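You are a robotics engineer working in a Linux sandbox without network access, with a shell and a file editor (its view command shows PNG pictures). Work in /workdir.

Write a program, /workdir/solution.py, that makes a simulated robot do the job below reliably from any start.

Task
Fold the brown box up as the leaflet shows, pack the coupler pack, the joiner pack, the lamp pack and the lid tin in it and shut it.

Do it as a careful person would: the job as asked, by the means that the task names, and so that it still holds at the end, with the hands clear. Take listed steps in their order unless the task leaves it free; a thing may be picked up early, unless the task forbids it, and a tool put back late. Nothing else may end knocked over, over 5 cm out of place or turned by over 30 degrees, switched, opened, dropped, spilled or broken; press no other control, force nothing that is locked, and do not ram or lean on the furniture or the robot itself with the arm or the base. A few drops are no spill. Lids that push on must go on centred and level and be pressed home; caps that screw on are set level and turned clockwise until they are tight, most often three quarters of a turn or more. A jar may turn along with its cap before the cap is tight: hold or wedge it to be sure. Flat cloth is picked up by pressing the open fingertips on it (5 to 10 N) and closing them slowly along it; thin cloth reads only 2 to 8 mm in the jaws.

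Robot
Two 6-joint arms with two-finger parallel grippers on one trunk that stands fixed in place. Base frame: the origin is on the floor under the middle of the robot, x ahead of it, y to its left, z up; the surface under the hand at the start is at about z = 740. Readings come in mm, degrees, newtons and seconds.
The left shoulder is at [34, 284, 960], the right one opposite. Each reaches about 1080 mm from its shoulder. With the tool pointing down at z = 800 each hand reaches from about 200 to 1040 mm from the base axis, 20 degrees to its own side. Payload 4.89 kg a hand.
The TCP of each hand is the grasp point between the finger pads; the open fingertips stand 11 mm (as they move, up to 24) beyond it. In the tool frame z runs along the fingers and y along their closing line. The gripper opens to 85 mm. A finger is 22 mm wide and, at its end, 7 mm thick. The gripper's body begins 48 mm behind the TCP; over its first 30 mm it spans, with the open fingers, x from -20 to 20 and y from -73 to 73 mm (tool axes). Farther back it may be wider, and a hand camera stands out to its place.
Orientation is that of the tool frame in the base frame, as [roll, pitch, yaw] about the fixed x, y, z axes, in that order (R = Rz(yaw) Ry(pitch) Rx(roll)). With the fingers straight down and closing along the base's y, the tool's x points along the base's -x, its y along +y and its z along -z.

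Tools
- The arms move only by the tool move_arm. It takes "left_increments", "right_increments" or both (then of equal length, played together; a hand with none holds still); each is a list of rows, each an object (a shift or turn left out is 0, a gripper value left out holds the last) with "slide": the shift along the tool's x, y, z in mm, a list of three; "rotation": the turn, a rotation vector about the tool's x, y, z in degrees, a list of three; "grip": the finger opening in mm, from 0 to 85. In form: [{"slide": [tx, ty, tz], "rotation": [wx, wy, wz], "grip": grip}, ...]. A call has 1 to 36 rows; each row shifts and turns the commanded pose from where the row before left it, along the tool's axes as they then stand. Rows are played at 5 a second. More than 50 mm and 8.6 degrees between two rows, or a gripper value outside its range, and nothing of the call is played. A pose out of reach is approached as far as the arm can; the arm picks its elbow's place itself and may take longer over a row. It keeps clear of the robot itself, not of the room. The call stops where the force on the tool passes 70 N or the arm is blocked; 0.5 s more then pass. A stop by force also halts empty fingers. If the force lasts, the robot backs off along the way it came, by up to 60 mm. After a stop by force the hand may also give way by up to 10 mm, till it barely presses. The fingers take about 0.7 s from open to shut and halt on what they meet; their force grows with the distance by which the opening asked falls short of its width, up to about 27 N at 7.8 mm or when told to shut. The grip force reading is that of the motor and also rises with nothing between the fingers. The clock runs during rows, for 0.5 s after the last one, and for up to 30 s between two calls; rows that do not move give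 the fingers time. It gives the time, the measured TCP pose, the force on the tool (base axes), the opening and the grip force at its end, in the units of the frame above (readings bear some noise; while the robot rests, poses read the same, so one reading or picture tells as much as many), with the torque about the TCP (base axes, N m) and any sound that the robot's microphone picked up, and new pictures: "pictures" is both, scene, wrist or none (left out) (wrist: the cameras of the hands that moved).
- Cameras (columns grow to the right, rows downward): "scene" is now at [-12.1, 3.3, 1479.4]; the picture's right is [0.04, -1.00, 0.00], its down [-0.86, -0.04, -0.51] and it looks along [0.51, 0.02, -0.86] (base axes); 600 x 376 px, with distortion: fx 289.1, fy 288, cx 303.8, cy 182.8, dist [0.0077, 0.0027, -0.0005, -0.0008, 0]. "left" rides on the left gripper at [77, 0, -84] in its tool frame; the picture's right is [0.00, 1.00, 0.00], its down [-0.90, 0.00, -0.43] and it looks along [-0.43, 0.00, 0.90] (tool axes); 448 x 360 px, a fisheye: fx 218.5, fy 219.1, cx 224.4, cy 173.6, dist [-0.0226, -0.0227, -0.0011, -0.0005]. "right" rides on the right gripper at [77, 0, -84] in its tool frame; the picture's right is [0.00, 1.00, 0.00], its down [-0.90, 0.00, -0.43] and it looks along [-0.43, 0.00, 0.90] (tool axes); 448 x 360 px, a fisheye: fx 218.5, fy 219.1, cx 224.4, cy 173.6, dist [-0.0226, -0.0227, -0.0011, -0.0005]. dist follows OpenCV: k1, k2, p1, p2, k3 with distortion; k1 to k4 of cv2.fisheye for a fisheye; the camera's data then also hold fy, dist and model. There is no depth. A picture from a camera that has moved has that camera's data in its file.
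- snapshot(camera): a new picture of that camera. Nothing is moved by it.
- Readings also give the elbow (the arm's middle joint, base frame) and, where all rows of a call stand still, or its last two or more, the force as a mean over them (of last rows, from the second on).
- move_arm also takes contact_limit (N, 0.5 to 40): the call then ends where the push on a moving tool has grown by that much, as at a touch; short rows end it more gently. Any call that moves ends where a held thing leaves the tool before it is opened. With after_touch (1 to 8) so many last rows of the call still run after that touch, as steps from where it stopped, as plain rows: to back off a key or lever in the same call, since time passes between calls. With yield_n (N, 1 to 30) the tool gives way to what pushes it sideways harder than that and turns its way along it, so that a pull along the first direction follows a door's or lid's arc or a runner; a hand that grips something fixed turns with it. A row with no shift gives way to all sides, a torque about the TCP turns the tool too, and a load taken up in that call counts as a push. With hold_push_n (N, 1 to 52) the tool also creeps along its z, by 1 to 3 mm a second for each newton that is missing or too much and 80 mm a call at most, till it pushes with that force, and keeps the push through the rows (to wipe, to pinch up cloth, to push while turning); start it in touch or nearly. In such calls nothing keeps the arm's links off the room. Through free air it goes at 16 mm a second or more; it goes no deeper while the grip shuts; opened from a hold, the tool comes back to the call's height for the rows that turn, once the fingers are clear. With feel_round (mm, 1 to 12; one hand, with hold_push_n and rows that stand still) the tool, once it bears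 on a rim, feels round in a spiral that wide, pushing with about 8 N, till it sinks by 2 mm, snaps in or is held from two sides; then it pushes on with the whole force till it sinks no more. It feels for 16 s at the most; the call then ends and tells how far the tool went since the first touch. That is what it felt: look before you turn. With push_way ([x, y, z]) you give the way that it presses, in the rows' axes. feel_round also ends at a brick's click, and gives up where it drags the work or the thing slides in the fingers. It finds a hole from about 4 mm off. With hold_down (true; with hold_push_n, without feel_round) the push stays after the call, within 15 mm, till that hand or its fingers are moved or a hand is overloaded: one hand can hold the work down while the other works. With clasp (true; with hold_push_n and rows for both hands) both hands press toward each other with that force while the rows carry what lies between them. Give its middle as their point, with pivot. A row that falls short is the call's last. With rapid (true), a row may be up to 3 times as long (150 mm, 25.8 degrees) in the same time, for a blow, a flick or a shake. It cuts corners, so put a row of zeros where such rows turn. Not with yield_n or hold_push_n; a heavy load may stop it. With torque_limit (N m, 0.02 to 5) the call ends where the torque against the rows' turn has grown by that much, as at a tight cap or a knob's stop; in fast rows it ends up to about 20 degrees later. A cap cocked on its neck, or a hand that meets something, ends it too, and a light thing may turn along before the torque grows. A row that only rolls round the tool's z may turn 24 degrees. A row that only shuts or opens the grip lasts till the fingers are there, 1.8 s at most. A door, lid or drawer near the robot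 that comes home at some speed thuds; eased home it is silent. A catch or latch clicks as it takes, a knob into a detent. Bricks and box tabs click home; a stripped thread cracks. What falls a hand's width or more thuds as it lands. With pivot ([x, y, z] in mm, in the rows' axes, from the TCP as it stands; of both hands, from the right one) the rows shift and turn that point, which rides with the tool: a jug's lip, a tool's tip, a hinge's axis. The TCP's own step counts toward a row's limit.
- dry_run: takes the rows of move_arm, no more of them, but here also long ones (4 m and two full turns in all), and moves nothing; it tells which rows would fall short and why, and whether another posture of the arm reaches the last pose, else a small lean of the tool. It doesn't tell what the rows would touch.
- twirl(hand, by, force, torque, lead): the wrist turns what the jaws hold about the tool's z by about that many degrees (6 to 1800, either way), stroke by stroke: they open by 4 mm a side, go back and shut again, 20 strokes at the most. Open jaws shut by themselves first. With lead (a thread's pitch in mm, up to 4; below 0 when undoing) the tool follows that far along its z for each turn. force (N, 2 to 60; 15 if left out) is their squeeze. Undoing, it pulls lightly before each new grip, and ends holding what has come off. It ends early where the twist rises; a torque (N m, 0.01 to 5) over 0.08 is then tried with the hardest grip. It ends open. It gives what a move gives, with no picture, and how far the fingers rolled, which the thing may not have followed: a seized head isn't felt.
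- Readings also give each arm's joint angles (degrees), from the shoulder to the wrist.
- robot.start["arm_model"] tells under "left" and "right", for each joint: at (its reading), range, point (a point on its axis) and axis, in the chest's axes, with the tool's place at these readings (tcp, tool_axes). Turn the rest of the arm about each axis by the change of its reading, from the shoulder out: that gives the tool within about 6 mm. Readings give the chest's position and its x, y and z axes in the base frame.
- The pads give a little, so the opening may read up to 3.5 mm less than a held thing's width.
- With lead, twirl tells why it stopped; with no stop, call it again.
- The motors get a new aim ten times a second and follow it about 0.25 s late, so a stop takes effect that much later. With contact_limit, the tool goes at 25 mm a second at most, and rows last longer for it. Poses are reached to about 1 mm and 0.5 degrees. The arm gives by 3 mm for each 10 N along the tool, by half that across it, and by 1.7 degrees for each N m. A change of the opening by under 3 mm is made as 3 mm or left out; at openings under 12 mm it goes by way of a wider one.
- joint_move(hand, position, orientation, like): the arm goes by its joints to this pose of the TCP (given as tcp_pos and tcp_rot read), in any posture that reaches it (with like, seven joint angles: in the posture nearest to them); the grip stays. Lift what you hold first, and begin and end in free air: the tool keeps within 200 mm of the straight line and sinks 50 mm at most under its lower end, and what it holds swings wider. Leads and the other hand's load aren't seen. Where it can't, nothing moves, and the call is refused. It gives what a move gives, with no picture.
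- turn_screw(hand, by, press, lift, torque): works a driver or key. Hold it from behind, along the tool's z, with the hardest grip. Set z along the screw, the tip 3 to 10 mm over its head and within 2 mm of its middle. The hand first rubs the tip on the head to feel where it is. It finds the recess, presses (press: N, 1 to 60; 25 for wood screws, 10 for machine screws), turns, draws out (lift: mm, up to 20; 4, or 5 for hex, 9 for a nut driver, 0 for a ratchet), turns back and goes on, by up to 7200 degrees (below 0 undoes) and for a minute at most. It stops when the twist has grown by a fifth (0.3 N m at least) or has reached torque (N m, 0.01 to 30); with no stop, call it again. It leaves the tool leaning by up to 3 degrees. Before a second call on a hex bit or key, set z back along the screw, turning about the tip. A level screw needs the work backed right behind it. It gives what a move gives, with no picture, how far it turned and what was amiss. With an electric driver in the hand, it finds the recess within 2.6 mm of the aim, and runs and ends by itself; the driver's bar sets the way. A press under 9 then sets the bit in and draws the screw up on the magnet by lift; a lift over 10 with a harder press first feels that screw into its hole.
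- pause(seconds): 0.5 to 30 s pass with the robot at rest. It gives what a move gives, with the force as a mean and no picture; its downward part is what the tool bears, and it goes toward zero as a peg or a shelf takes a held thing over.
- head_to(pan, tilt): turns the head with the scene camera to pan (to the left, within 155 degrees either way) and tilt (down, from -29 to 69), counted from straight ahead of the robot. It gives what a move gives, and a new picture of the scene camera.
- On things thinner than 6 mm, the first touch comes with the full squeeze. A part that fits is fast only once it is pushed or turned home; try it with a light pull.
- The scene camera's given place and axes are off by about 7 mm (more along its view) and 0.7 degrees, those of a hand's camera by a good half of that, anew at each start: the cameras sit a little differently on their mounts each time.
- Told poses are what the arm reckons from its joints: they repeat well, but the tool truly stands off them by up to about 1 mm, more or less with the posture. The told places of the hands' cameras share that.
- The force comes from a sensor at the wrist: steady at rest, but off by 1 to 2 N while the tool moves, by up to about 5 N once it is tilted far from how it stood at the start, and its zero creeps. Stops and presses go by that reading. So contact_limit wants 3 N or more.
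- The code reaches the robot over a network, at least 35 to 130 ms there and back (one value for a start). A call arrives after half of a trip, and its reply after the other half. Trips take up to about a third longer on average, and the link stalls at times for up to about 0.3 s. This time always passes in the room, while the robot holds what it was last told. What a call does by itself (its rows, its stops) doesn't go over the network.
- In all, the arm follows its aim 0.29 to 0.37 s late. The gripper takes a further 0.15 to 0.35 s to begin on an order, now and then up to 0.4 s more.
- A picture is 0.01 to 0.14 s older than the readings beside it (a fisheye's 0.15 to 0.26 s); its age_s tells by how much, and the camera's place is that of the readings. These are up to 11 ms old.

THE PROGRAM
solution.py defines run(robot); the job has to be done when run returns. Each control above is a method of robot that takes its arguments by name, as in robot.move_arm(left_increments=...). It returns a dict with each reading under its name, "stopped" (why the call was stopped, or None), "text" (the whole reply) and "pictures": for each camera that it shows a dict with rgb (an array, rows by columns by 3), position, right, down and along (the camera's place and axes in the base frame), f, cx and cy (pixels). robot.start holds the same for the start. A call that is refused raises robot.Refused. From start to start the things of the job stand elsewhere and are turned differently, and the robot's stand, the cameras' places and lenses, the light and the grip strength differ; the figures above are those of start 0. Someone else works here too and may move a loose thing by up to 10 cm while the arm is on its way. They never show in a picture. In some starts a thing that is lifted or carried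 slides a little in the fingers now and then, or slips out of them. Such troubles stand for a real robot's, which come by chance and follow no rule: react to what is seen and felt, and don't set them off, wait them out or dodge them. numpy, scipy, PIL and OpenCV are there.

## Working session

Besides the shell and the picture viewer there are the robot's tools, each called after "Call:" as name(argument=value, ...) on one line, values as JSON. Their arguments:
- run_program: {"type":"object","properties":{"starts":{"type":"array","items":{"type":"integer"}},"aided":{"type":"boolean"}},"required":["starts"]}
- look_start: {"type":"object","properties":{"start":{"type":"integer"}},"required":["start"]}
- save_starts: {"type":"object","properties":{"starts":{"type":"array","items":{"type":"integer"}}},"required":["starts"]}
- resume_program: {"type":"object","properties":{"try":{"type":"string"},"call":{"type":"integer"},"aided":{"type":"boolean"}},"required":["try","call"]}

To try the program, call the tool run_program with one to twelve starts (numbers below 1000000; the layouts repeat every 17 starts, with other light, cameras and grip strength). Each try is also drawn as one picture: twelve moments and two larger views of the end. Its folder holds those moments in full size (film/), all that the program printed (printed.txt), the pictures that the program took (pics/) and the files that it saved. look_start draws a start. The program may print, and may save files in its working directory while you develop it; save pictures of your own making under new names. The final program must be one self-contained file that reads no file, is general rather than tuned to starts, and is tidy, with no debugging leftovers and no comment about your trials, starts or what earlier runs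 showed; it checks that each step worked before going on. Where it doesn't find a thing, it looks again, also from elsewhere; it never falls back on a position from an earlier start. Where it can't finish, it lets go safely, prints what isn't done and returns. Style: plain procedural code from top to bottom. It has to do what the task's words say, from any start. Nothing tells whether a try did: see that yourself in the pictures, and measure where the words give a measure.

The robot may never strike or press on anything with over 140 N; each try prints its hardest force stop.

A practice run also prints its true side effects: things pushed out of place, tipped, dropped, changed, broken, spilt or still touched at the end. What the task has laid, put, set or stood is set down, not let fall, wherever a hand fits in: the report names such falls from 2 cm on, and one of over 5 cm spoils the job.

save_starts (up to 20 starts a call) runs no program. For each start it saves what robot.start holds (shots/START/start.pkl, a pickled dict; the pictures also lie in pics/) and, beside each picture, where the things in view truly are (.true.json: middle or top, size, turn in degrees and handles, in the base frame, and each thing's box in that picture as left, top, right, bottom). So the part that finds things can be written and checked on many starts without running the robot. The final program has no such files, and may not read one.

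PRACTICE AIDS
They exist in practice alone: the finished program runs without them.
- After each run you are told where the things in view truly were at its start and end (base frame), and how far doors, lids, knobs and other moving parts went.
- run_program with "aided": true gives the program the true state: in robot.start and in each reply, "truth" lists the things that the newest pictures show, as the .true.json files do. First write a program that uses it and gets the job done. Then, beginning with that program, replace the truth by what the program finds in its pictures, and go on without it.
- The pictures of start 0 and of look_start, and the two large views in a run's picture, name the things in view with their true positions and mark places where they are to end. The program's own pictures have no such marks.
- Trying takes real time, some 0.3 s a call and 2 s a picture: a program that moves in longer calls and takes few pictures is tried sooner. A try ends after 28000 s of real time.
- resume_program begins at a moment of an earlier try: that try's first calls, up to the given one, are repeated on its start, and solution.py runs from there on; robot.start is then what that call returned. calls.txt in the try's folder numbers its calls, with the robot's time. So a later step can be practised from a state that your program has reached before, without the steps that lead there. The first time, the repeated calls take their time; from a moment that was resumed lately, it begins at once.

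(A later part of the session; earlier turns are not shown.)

View /workdir/v/m.png

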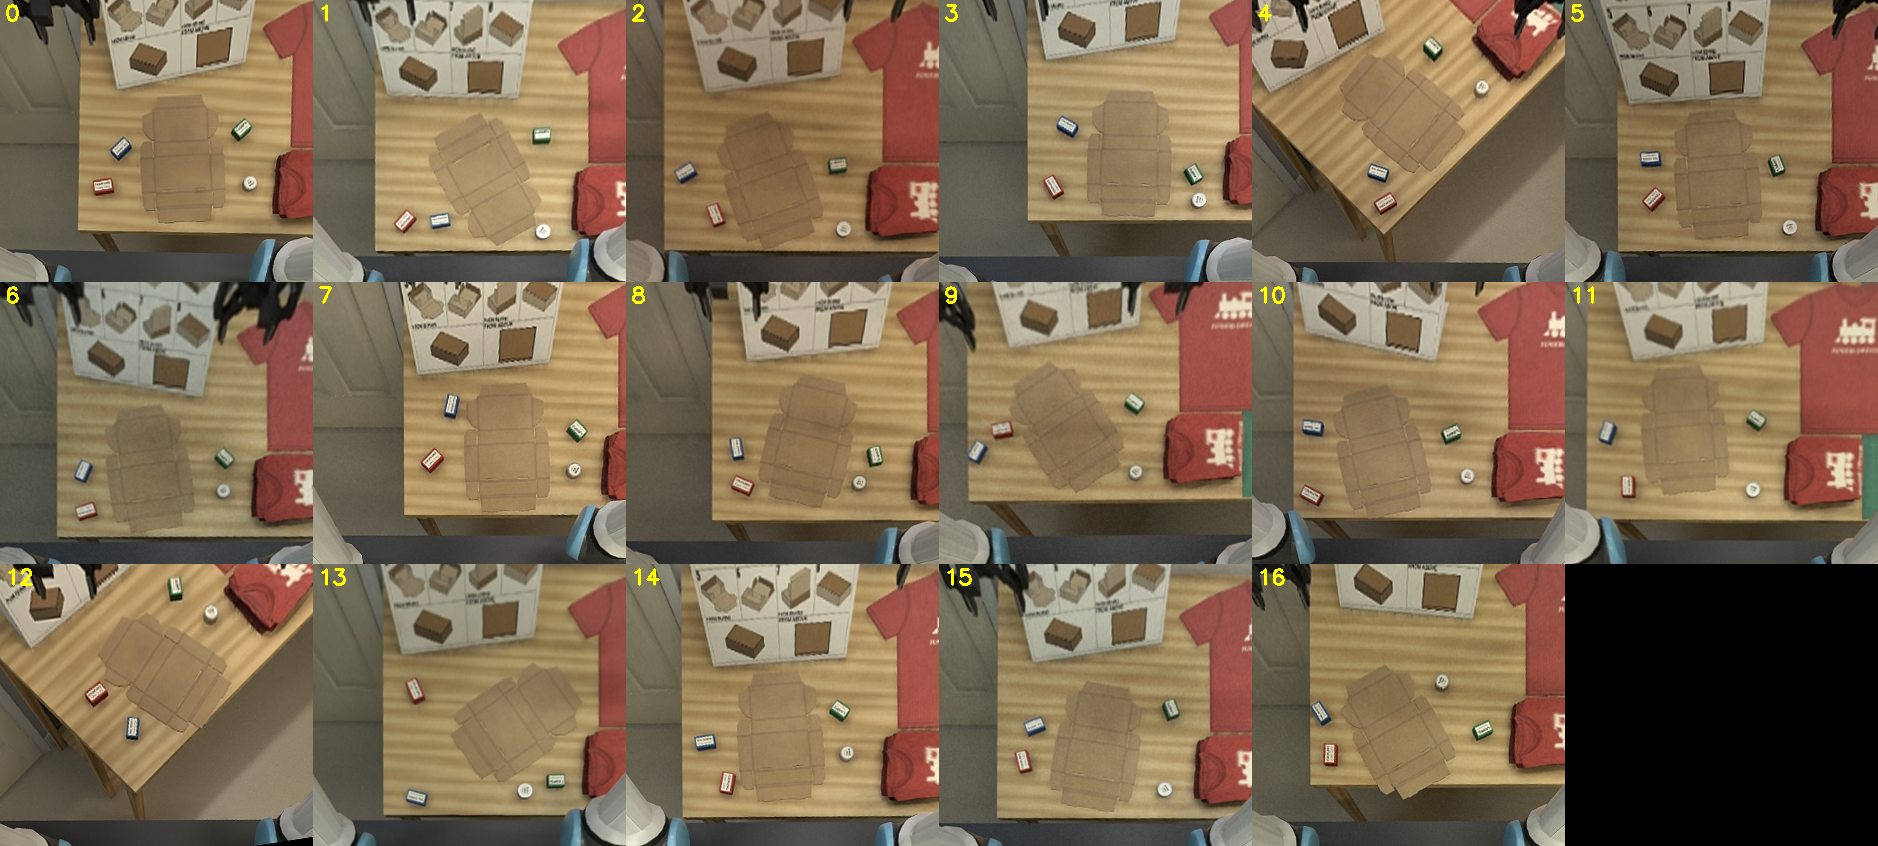

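```bash
cd /workdir; for r in 014 018 019 022; do echo "== $r"; sed -n '/^def run/,$p' runs/${r}_start0/solution.py; cat runs/${r}_start0/log.txt 2>/dev/null | cut -c1-150 | tail -42; done
```

```text
== 014
def run(robot):
    init(robot); set_box(433.9, -70.9, 3.8)
    fold_ear(-1, -1, debug=True); fold_ear(-1, 1)
    park(1); press('right', (0, -40), tool(-90, -90, 15), 50)
    fold_ear(1, -1); fold_ear(1, 1)
    park(1); park(-1); angles('scene left right')
[80] 0 | r [ -91.  -106.3   12.7] F[0.7 0.2 0.2] w0 
     LBE=-1 LFE=-1 LS=81 RBE=-1 RS=81 box [ 0.1 -0.1  1. ] 0.2 0
[82] 20 | r [-93.4 -96.2  12.3] F[ 0.3 -1.1 -1. ] w0 
     LBE=-1 LFE=-1 LS=81 RBE=-1 RFE=16 RS=81 box [ 0.1 -0.1  1. ] 0.2 0
[83] 40 | r [-92.6 -83.6  12.8] F[-0.2 -1.  -0.2] w0 
     LBE=-1 LFE=-1 LS=81 RBE=-1 RFE=34 RS=84 box [ 0.1 -0.1  1. ] 0.2 0
[84] 60 | r [-87.1 -71.1  12.3] F[-0.3 -0.5 -0.1] w0 
     LBE=-1 LFE=-1 LS=81 RBE=-1 RFE=54 RS=86 box [ 0.1 -0.1  1. ] 0.2 0
[85] 80 | r [-75.  -61.7  12.2] F[-0.7 -0.6  0. ] w0 
     LBE=-1 LFE=-1 LS=81 RBE=-1 RFE=78 RS=87 box [ 1.1 -0.2  1. ] 0.2 0
[86] 100 | r [-62.9 -56.6  12.2] F[-1.2  0.1  0.3] w0 
     LBE=-1 LFE=-1 LS=81 RBE=-1 RFE=98 RS=86 box [ 1.1 -0.2  1. ] 0.2 0
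[87] 120 | r [-51.6 -55.3  12.3] F[-1.4  0.6  0.6] w0 
     LBE=-1 LFE=-1 LS=81 RBE=-1 RFE=117 RS=85 box [ 1.1 -0.2  1. ] 0.2 0
[88] 140 | r [-39.7 -58.9  12.3] F[-1.2  1.6  1. ] w0 
     LBE=-1 LFE=-1 LS=81 RBE=-1 RFE=135 RS=82 box [ 1.1 -0.2  1. ] 0.2 0
[90] 160 | r [-28.1 -67.2  12.6] F[-0.6  1.3  0.4] w0 
     LBE=-1 LFE=-1 LS=81 RBE=-1 RFE=155 RS=77 box [ 1.1 -0.2  1. ] 0.2 0
     LBE=-1 LFE=-1 LS=81 RBE=-1 RFE=89 RS=75 box [ 1.  -1.2  1. ] 0.2 0
[101] ear | r [ 28.3 -67.3  12. ] F[-0.1  1.8  1.1] w0 
     LBE=-1 LFE=-1 LS=81 RBE=157 RFE=89 RS=78 box [ 1.  -1.2  1. ] 0.2 0
     LBE=-1 LFE=-1 LS=81 RBE=90 RFE=89 RS=75 box [ 1.  -1.2  1. ] 0.2 0
[114] hold | r [  1.3 -39.4   5.4] F[-2.3 -5.2 23.2] w53 
[120] ear | l [-29.3  67.9   9.9] F[-0.6 -0.4  0.4] w0 
     LBE=-1 LFE=159 LS=78 RBE=85 RFE=84 RS=75 box [ 1.1 -0.2  1. ] 0.2 0
     LBE=-1 LFE=91 LS=75 RBE=85 RFE=84 RS=75 box [ 1.1 -0.2  1. ] 0.2 0
[131] ear | l [27.5 67.9  9.5] F[ 1.  -0.8  0.4] w0 
     LBE=160 LFE=91 LS=78 RBE=85 RFE=84 RS=75 box [ 1.1 -0.2  1. ] 0.2 0
     LBE=92 LFE=91 LS=75 RBE=85 RFE=84 RS=75 box [ 1.1 -0.2  1. ] 0.2 0
     LBE=92 LFE=91 LS=75 RBE=85 RFE=84 RS=75 box [ 1.1 -0.2  2. ] 0.2 0
== 018
def run(robot):
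    init(robot); set_box(435, -71, 3.8)
    press('left', (0, 25), tool(90, 90, 15), 20); nudge(-1); park(-1); park(1)
    press('right', (20, -12), tool(-45, -45, 22), 20); nudge(1)
    R = tool(180)
    up_to('left', 110); mv('left', [((-165, 0, 110), R, 36)])
    hinge = lift_edge('left', (-108, 0), 180, 44, R, 36, end=80); print(hinge); angles('left')
    overfold('left', (hinge[0] - 0.5, 0), 180, 42, R, 36, 30, 165, 5, hz=4); angles('left')
    h2 = lift_edge('left', (-59.3, 0), 180, 53, R, 36, end=80); print(h2); angles('left scene')
    roll_over('left', 1, 15, True)
[145] hold | l [ 0.2 23.9  5.2] F[-3.6  8.9 22.7] w21 
[147] nudge | r [  -0.3 -103.1   32.6] F[ 0.1 -1.7  1.1] w29 
     LBE=92 LFE=91 LS=75 RBE=85 RFE=84 RS=92 box [0. 0. 1.] 0.2 0
     LBE=92 LFE=91 LS=75 RBE=85 RFE=84 RS=82 box [0. 0. 1.] 0.2 0
[158] hold | r [ 19.9 -11.9   6.5] F[ 2.2 -5.4 24.3] w21 
[161] nudge | l [  0.1 102.6  33.4] F[0.7 0.9 0.5] w30 
     LBE=92 LFE=91 LS=92 RBE=85 RFE=84 RS=82 box [0. 0. 1.] 0.2 0
     LBE=92 LFE=91 LS=82 RBE=85 RFE=84 RS=82 box [0. 0. 1.] 0.2 0
[169] catch 0 | l [-164.4   -0.2    0.3] F[-8.2 -2.   3.6] w36 
[172] lifted | l [-126.2    0.    44.5] F[-4.1  1.5  7.6] w36 
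[-109.4   -0.2    0.3]
     IW=27 LBE=92 LFE=91 LS=82 RBE=85 RFE=84 RS=82 WT=8 box [2.1 0.9 1. ] 0.2 0
[179] overfolded | l [-93.   -0.2  15.7] F[-2.4 -0.9  3.6] w36 
     IW=82 LBE=92 LFE=90 LS=82 RBE=85 RFE=84 RS=82 WT=10 box [2.1 0.9 1. ] 0.2 0
[191] catch 2 | l [-121.2   -0.3    0.3] F[-7.8  0.5  5.2] w36 
[195] lifted | l [-76.4  -0.3  51. ] F[-2.1  0.3  0.6] w36 
[-57.2  -0.3   0.3]
     FW=38 IW=82 LBE=92 LFE=90 LS=82 RBE=85 RFE=88 RS=81 WT=10 box [2.1 0.9 1. ] 0.2 0
[203] (-85, 22, 45, 50) | l [-67.4  14.5  39.9] F[-0.2 -0.4  0.9] w50 
     FW=53 IW=97 LBE=92 LFE=90 LS=82 RBE=85 RFE=88 RS=81 WT=11 box [2.1 0.9 1. ] 0.2 0
[204] (-72, 30, 45, 48) | l [-56.   15.   46.7] F[-3.4  0.6 -1.7] w50 
     FW=62 IW=80 LBE=92 LFE=90 LS=82 RBE=85 RFE=88 RS=81 WT=7 box [2.1 0.9 1. ] 0.2 0
[206] (-64, 33, 42, 44) | l [-51.1  14.9  47.4] F[-7.9  1.3 -2.2] w50 
     FW=69 IW=81 LBE=92 LFE=90 LS=82 RBE=85 RFE=88 RS=81 WT=2 box [2.1 0.9 1. ] 0.2 0
[207] (-63, 34, 32, 40) | l [-49.3  15.4  43.3] F[-7.4 -1.6 -4.7] w46 
     FW=70 IW=95 LBE=92 LFE=90 LS=82 RBE=85 RFE=88 RS=81 box [2.1 1.9 2. ] -0.8 0
[209] (-63, 34, 22, 38) | l [-48.2  15.7  39.8] F[-6.9  2.2  0.4] w44 
     FW=71 IW=104 LBE=92 LFE=90 LS=82 RBE=85 RFE=88 RS=81 box [2.1 1.9 2. ] -0.8 0
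[211] (-63, 34, 12, 36) | l [-45.6  15.5  36.8] F[-2.6  1.6  0.2] w43 
     FW=76 IW=106 LBE=92 LFE=93 LS=83 RBE=85 RFE=91 RS=83 WT=2 box [2.1 1.9 1. ] -0.8 0
[212] (-62.5, 32, 2, 33) | l [-45.7  15.7  33.4] F[-0.7  3.9  1.2] w43 
     FW=78 IW=110 LBE=92 LFE=92 LS=87 RBE=85 RFE=91 RS=86 WT=6 box [2.1 1.9 1. ] -0.8 0
[213] (-62, 26, 0, 28) | l [-47.4  15.5  31.6] F[-0.9  5.1  8.2] w42 
     FW=77 IW=112 LBE=92 LFE=89 LS=88 RBE=85 RFE=88 RS=88 WT=8 box [2.1 1.9 1. ] 0.2 0
[214] (-62, 21, 0, 23) | l [-46.9  15.4  26.9] F[5.5 3.4 7.6] w41 
     FW=78 IW=116 LBE=92 LFE=89 LS=89 RBE=85 RFE=89 RS=89 WT=9 box [2.1 1.9 1. ] 0.2 0
[214] (-61.5, 18, 0, 18) | l [-47.   15.4  26.2] F[ 9.   3.2 11.8] w40 
     FW=79 IW=118 LBE=92 LFE=89 LS=90 RBE=85 RFE=89 RS=90 WT=8 box [2.1 1.9 1. ] 0.2 0
== 019
def run(robot):
    init(robot); set_box(437, -70, 4)
    roll_over('left', 1, 15, True)
[204] scooped | l [-43.9  15.2  58.2] F[-3.4 -0.3 -0.7] w64 
     FW=79 IW=82 LBE=92 LFE=90 LS=82 RBE=85 RFE=88 RS=81 WT=9 box [0. 0. 1.] 0.0 0
[206] (-62, 35, 45, 40) | l [-47.8  14.9  50.3] F[-1.7  0.2  1.1] w40 
     FW=86 IW=82 LBE=92 LFE=91 LS=82 RBE=85 RFE=89 RS=81 WT=9 box [0. 0. 1.] 0.0 0
[208] (-62, 35, 33, 38) | l [-46.4  14.8  45.5] F[-1.4 -0.2 -1.5] w38 
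     FW=86 IW=82 LBE=92 LFE=91 LS=82 RBE=85 RFE=89 RS=81 WT=9 box [0. 0. 1.] 0.0 0
[209] (-62, 35, 19, 33) | l [-46.7  14.7  40.2] F[-0.6 -0.3  0.5] w32 
     FW=88 IW=97 LBE=92 LFE=91 LS=82 RBE=85 RFE=89 RS=81 WT=11 box [0. 0. 1.] 0.0 0
[212] (-61.5, 34, 3, 26) | l [-47.5  14.4  37.6] F[-1.2  1.5  6.5] w27 
     FW=90 IW=109 LBE=92 LFE=90 LS=82 RBE=85 RFE=90 RS=82 WT=14 box [0. 0. 1.] 0.0 0
[213] (-61.3, 27, 0, 21) | l [-49.2  14.2  34. ] F[ 0.6  0.9 13.9] w25 
     FW=90 IW=114 LBE=92 LFE=90 LS=84 RBE=85 RFE=90 RS=84 WT=19 box [0. 0. 1.] 0.0 0
[215] (-61, 22, 0, 16) | l [-50.9  14.3  28.6] F[ 1.3  0.9 15.6] w21 
     FW=90 IW=119 LBE=92 LFE=90 LS=85 RBE=85 RFE=90 RS=85 WT=28 box [-1.   0.1  1. ] 0.0 0
[217] (-61, 19, 0, 12) | l [-53.3  14.1  24.5] F[-0.7  3.3 13.9] w16 
     FW=90 IW=124 LBE=92 LFE=90 LS=87 RBE=85 RFE=90 RS=87 WT=38 box [-1.   0.1  1. ] 0.0 0
[219] (-61, 17, 0, 8) | l [-55.2  14.3  22. ] F[ 0.7 -0.4 11.1] w12 
     FW=90 IW=122 LBE=91 LFE=90 LS=87 RBE=85 RFE=90 RS=87 WT=51 box [-1.   0.1  1. ] 0.0 0
[220] (-60, 16, 0, 3) | l [-56.4  14.5  20.4] F[ 2.3 -1.4  9.6] w9 
     FW=91 IW=121 LBE=91 LFE=90 LS=88 RBE=85 RFE=90 RS=88 WT=58 box [-1.   0.1  1. ] 0.0 0
[222] (-59, 13, 0, 0) | l [-56.4  14.5  20.3] F[ 1.9  0.8 18. ] w9 
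     FW=91 IW=120 LBE=91 LFE=90 LS=88 RBE=85 RFE=90 RS=88 WT=59 box [-1.   0.1  1. ] 0.0 0
[226] open | l [-55.4  15.5  15. ] F[2.3 0.  1.6] w23 
     FW=90 IW=117 LBE=91 LFE=90 LS=88 RBE=85 RFE=90 RS=88 WT=48 box [-1.   0.1  1. ] 0.0 0
     FW=52 IW=82 LBE=91 LFE=87 LS=82 RBE=85 RFE=87 RS=82 WT=31 box [-1.   0.1  1. ] 0.0 0
== 022
def run(robot):
    init(robot); set_box(436, -70, 4)
    h = 'right'; S['g']['left'] = 0
    R = tool(-90, -90, 25)
    up_to(h, 90); angles('left'); box_from_truth(0)
    u = -56.5
    mv(h, [((20, -80, 90), R, 0), ((u, -65, 80), R, 0), ((u, -65, 62), R, 0)]); say('over', h, 'left')
    for z in (55, 52, 49, 46, 43, 40, 37, 34):
        r = mv(h, [((u, -65, z), R, 0)], step=2); say(f'{z}', h, 'left'); angles('left')
        if force(h)[2] > 55: break
    print(r['text'])
    mv(h, [((u, -65, 80), R, 0)]); angles('left')
    h = 'left'
    mv(h, [((-56.4, 14.5, 19), tool(90), 25)], step=2); say(f'open', h); angles(h)
     FW=91 IW=120 LBE=91 LFE=90 LS=88 RBE=85 RFE=90 RS=88 WT=60 box [0. 0. 2.] 0.0 0
[225] over | r [-56.9 -64.2  62.5] F[ 0.6  0.3 -0.5] w0 | l [-55.6  14.   20.1] F[ 1.7  1.  17.1] w9 
[227] 55 | r [-57.1 -64.1  55.4] F[0.1 0.6 1. ] w0 | l [-55.6  14.   20.1] F[ 0.6  0.9 17.6] w9 
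     FW=90 IW=119 LBE=91 LFE=90 LS=88 RBE=85 RFE=90 RS=88 WT=60 box [0. 0. 2.] 0.0 0
[228] 52 | r [-56.6 -64.3  54.5] F[-2.2  3.   6.9] w0 | l [-55.6  14.   20.1] F[ 1.   0.4 17.7] w9 
     FW=90 IW=119 LBE=91 LFE=90 LS=88 RBE=85 RFE=90 RS=88 WT=60 box [0. 0. 2.] 0.0 0
[229] 49 | r [-56.6 -64.4  54.1] F[-2.5  0.7 14.5] w0 | l [-55.6  13.9  20. ] F[ 1.4  0.2 17.4] w9 
     FW=90 IW=119 LBE=91 LFE=90 LS=88 RBE=85 RFE=90 RS=88 WT=61 box [0. 0. 2.] 0.0 0
[230] 46 | r [-56.4 -64.3  53.9] F[-4.3  0.6 23.5] w0 | l [-55.6  13.8  19.6] F[ 2.  -0.3 16.4] w9 
     FW=90 IW=116 LBE=91 LFE=90 LS=88 RBE=85 RFE=90 RS=88 WT=64 box [0. 0. 2.] 0.0 0
[231] 43 | r [-55.8 -64.4  52.9] F[-5.6  0.8 30.9] w0 | l [-55.3  14.   18.5] F[ 3.4 -0.6 11.8] w10 
     FW=90 IW=106 LBE=91 LFE=90 LS=88 RBE=85 RFE=90 RS=88 WT=74 box [0. 0. 2.] 0.0 0
[232] 40 | r [-55.4 -64.4  52.4] F[-7.3  0.9 37.6] w0 | l [-55.5  14.2  18. ] F[ 4.  -0.6 10.9] w10  heard: click, click
     FW=90 IW=101 LBE=91 LFE=90 LS=89 RBE=85 RFE=90 RS=89 WT=79 box [0.1 1.  2. ] 0.0 0
[234] 37 | r [-55.3 -64.4  52.2] F[-7.1  1.  47.2] w0 | l [-55.4  14.2  18. ] F[ 3.8 -0.9 11.1] w10 
     FW=90 IW=101 LBE=91 LFE=90 LS=89 RBE=85 RFE=90 RS=89 WT=80 box [0.1 1.  2. ] 0.0 0
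[235] 34 | r [-55.  -64.5  52.1] F[-8.   1.5 52.8] w0 | l [-55.5  14.2  17.9] F[ 3.9 -1.4 11.5] w10 
     FW=90 IW=100 LBE=91 LFE=90 LS=89 RBE=85 RFE=90 RS=89 WT=80 box [0.1 1.  2. ] 0.0 0
time_s: 234.9
left_tcp_pos: [379.7, -59.5, 781.8]
left_tcp_rot: [-179.9, 0.5, 94.3]
left_contact_force: [4.0, -1.1, 11.5]
left_moment: [0.17, 0.22, -0.01]
left_width: 9.6
left_gripper_force: 19.0
left_joint angles: [42.7, 30.1, 0.0, 110.9, 141.3, 89.6, -43.0]
left_elbow: [211.9, 269.9, 1328.0]
right_tcp_pos: [386.2, -148.5, 813.7]
right_tcp_rot: [-179.5, 25.6, -85.6]
right_contact_force: [-8.1, 0.9, 52.8]
right_moment: [-0.06, 0.1, 0.08]
right_width: 0.0
right_gripper_force: 17.0
right_joint angles: [5.5, 9.5, 0.0, 143.6, 154.1, 64.4, -88.6]
right_elbow: [129.0, -406.0, 1379.1]
right joints allow a turn about the tool's z of: [260.0, -80.0]
chest position: [-0.6, 0.2, 960.0]
chest axes: [[1.0, 0.0, 0.0009], [0.0, 1.0, -0.0003], [-0.0009, 0.0003, 1.0]]
head pan, tilt: [2.5, 59.3]
     FW=90 IW=100 LBE=91 LFE=90 LS=89 RBE=85 RFE=90 RS=89 WT=80 box [0.1 1.  2. ] 0.0 0
[238] open | l [-58.3  15.   16.5] F[ 0.5 -0.1  0.6] w24 
     FW=90 IW=100 LBE=91 LFE=90 LS=89 RBE=85 RFE=90 RS=89 WT=79 box [-0.9  1.1  2. ] 0.0 0
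```

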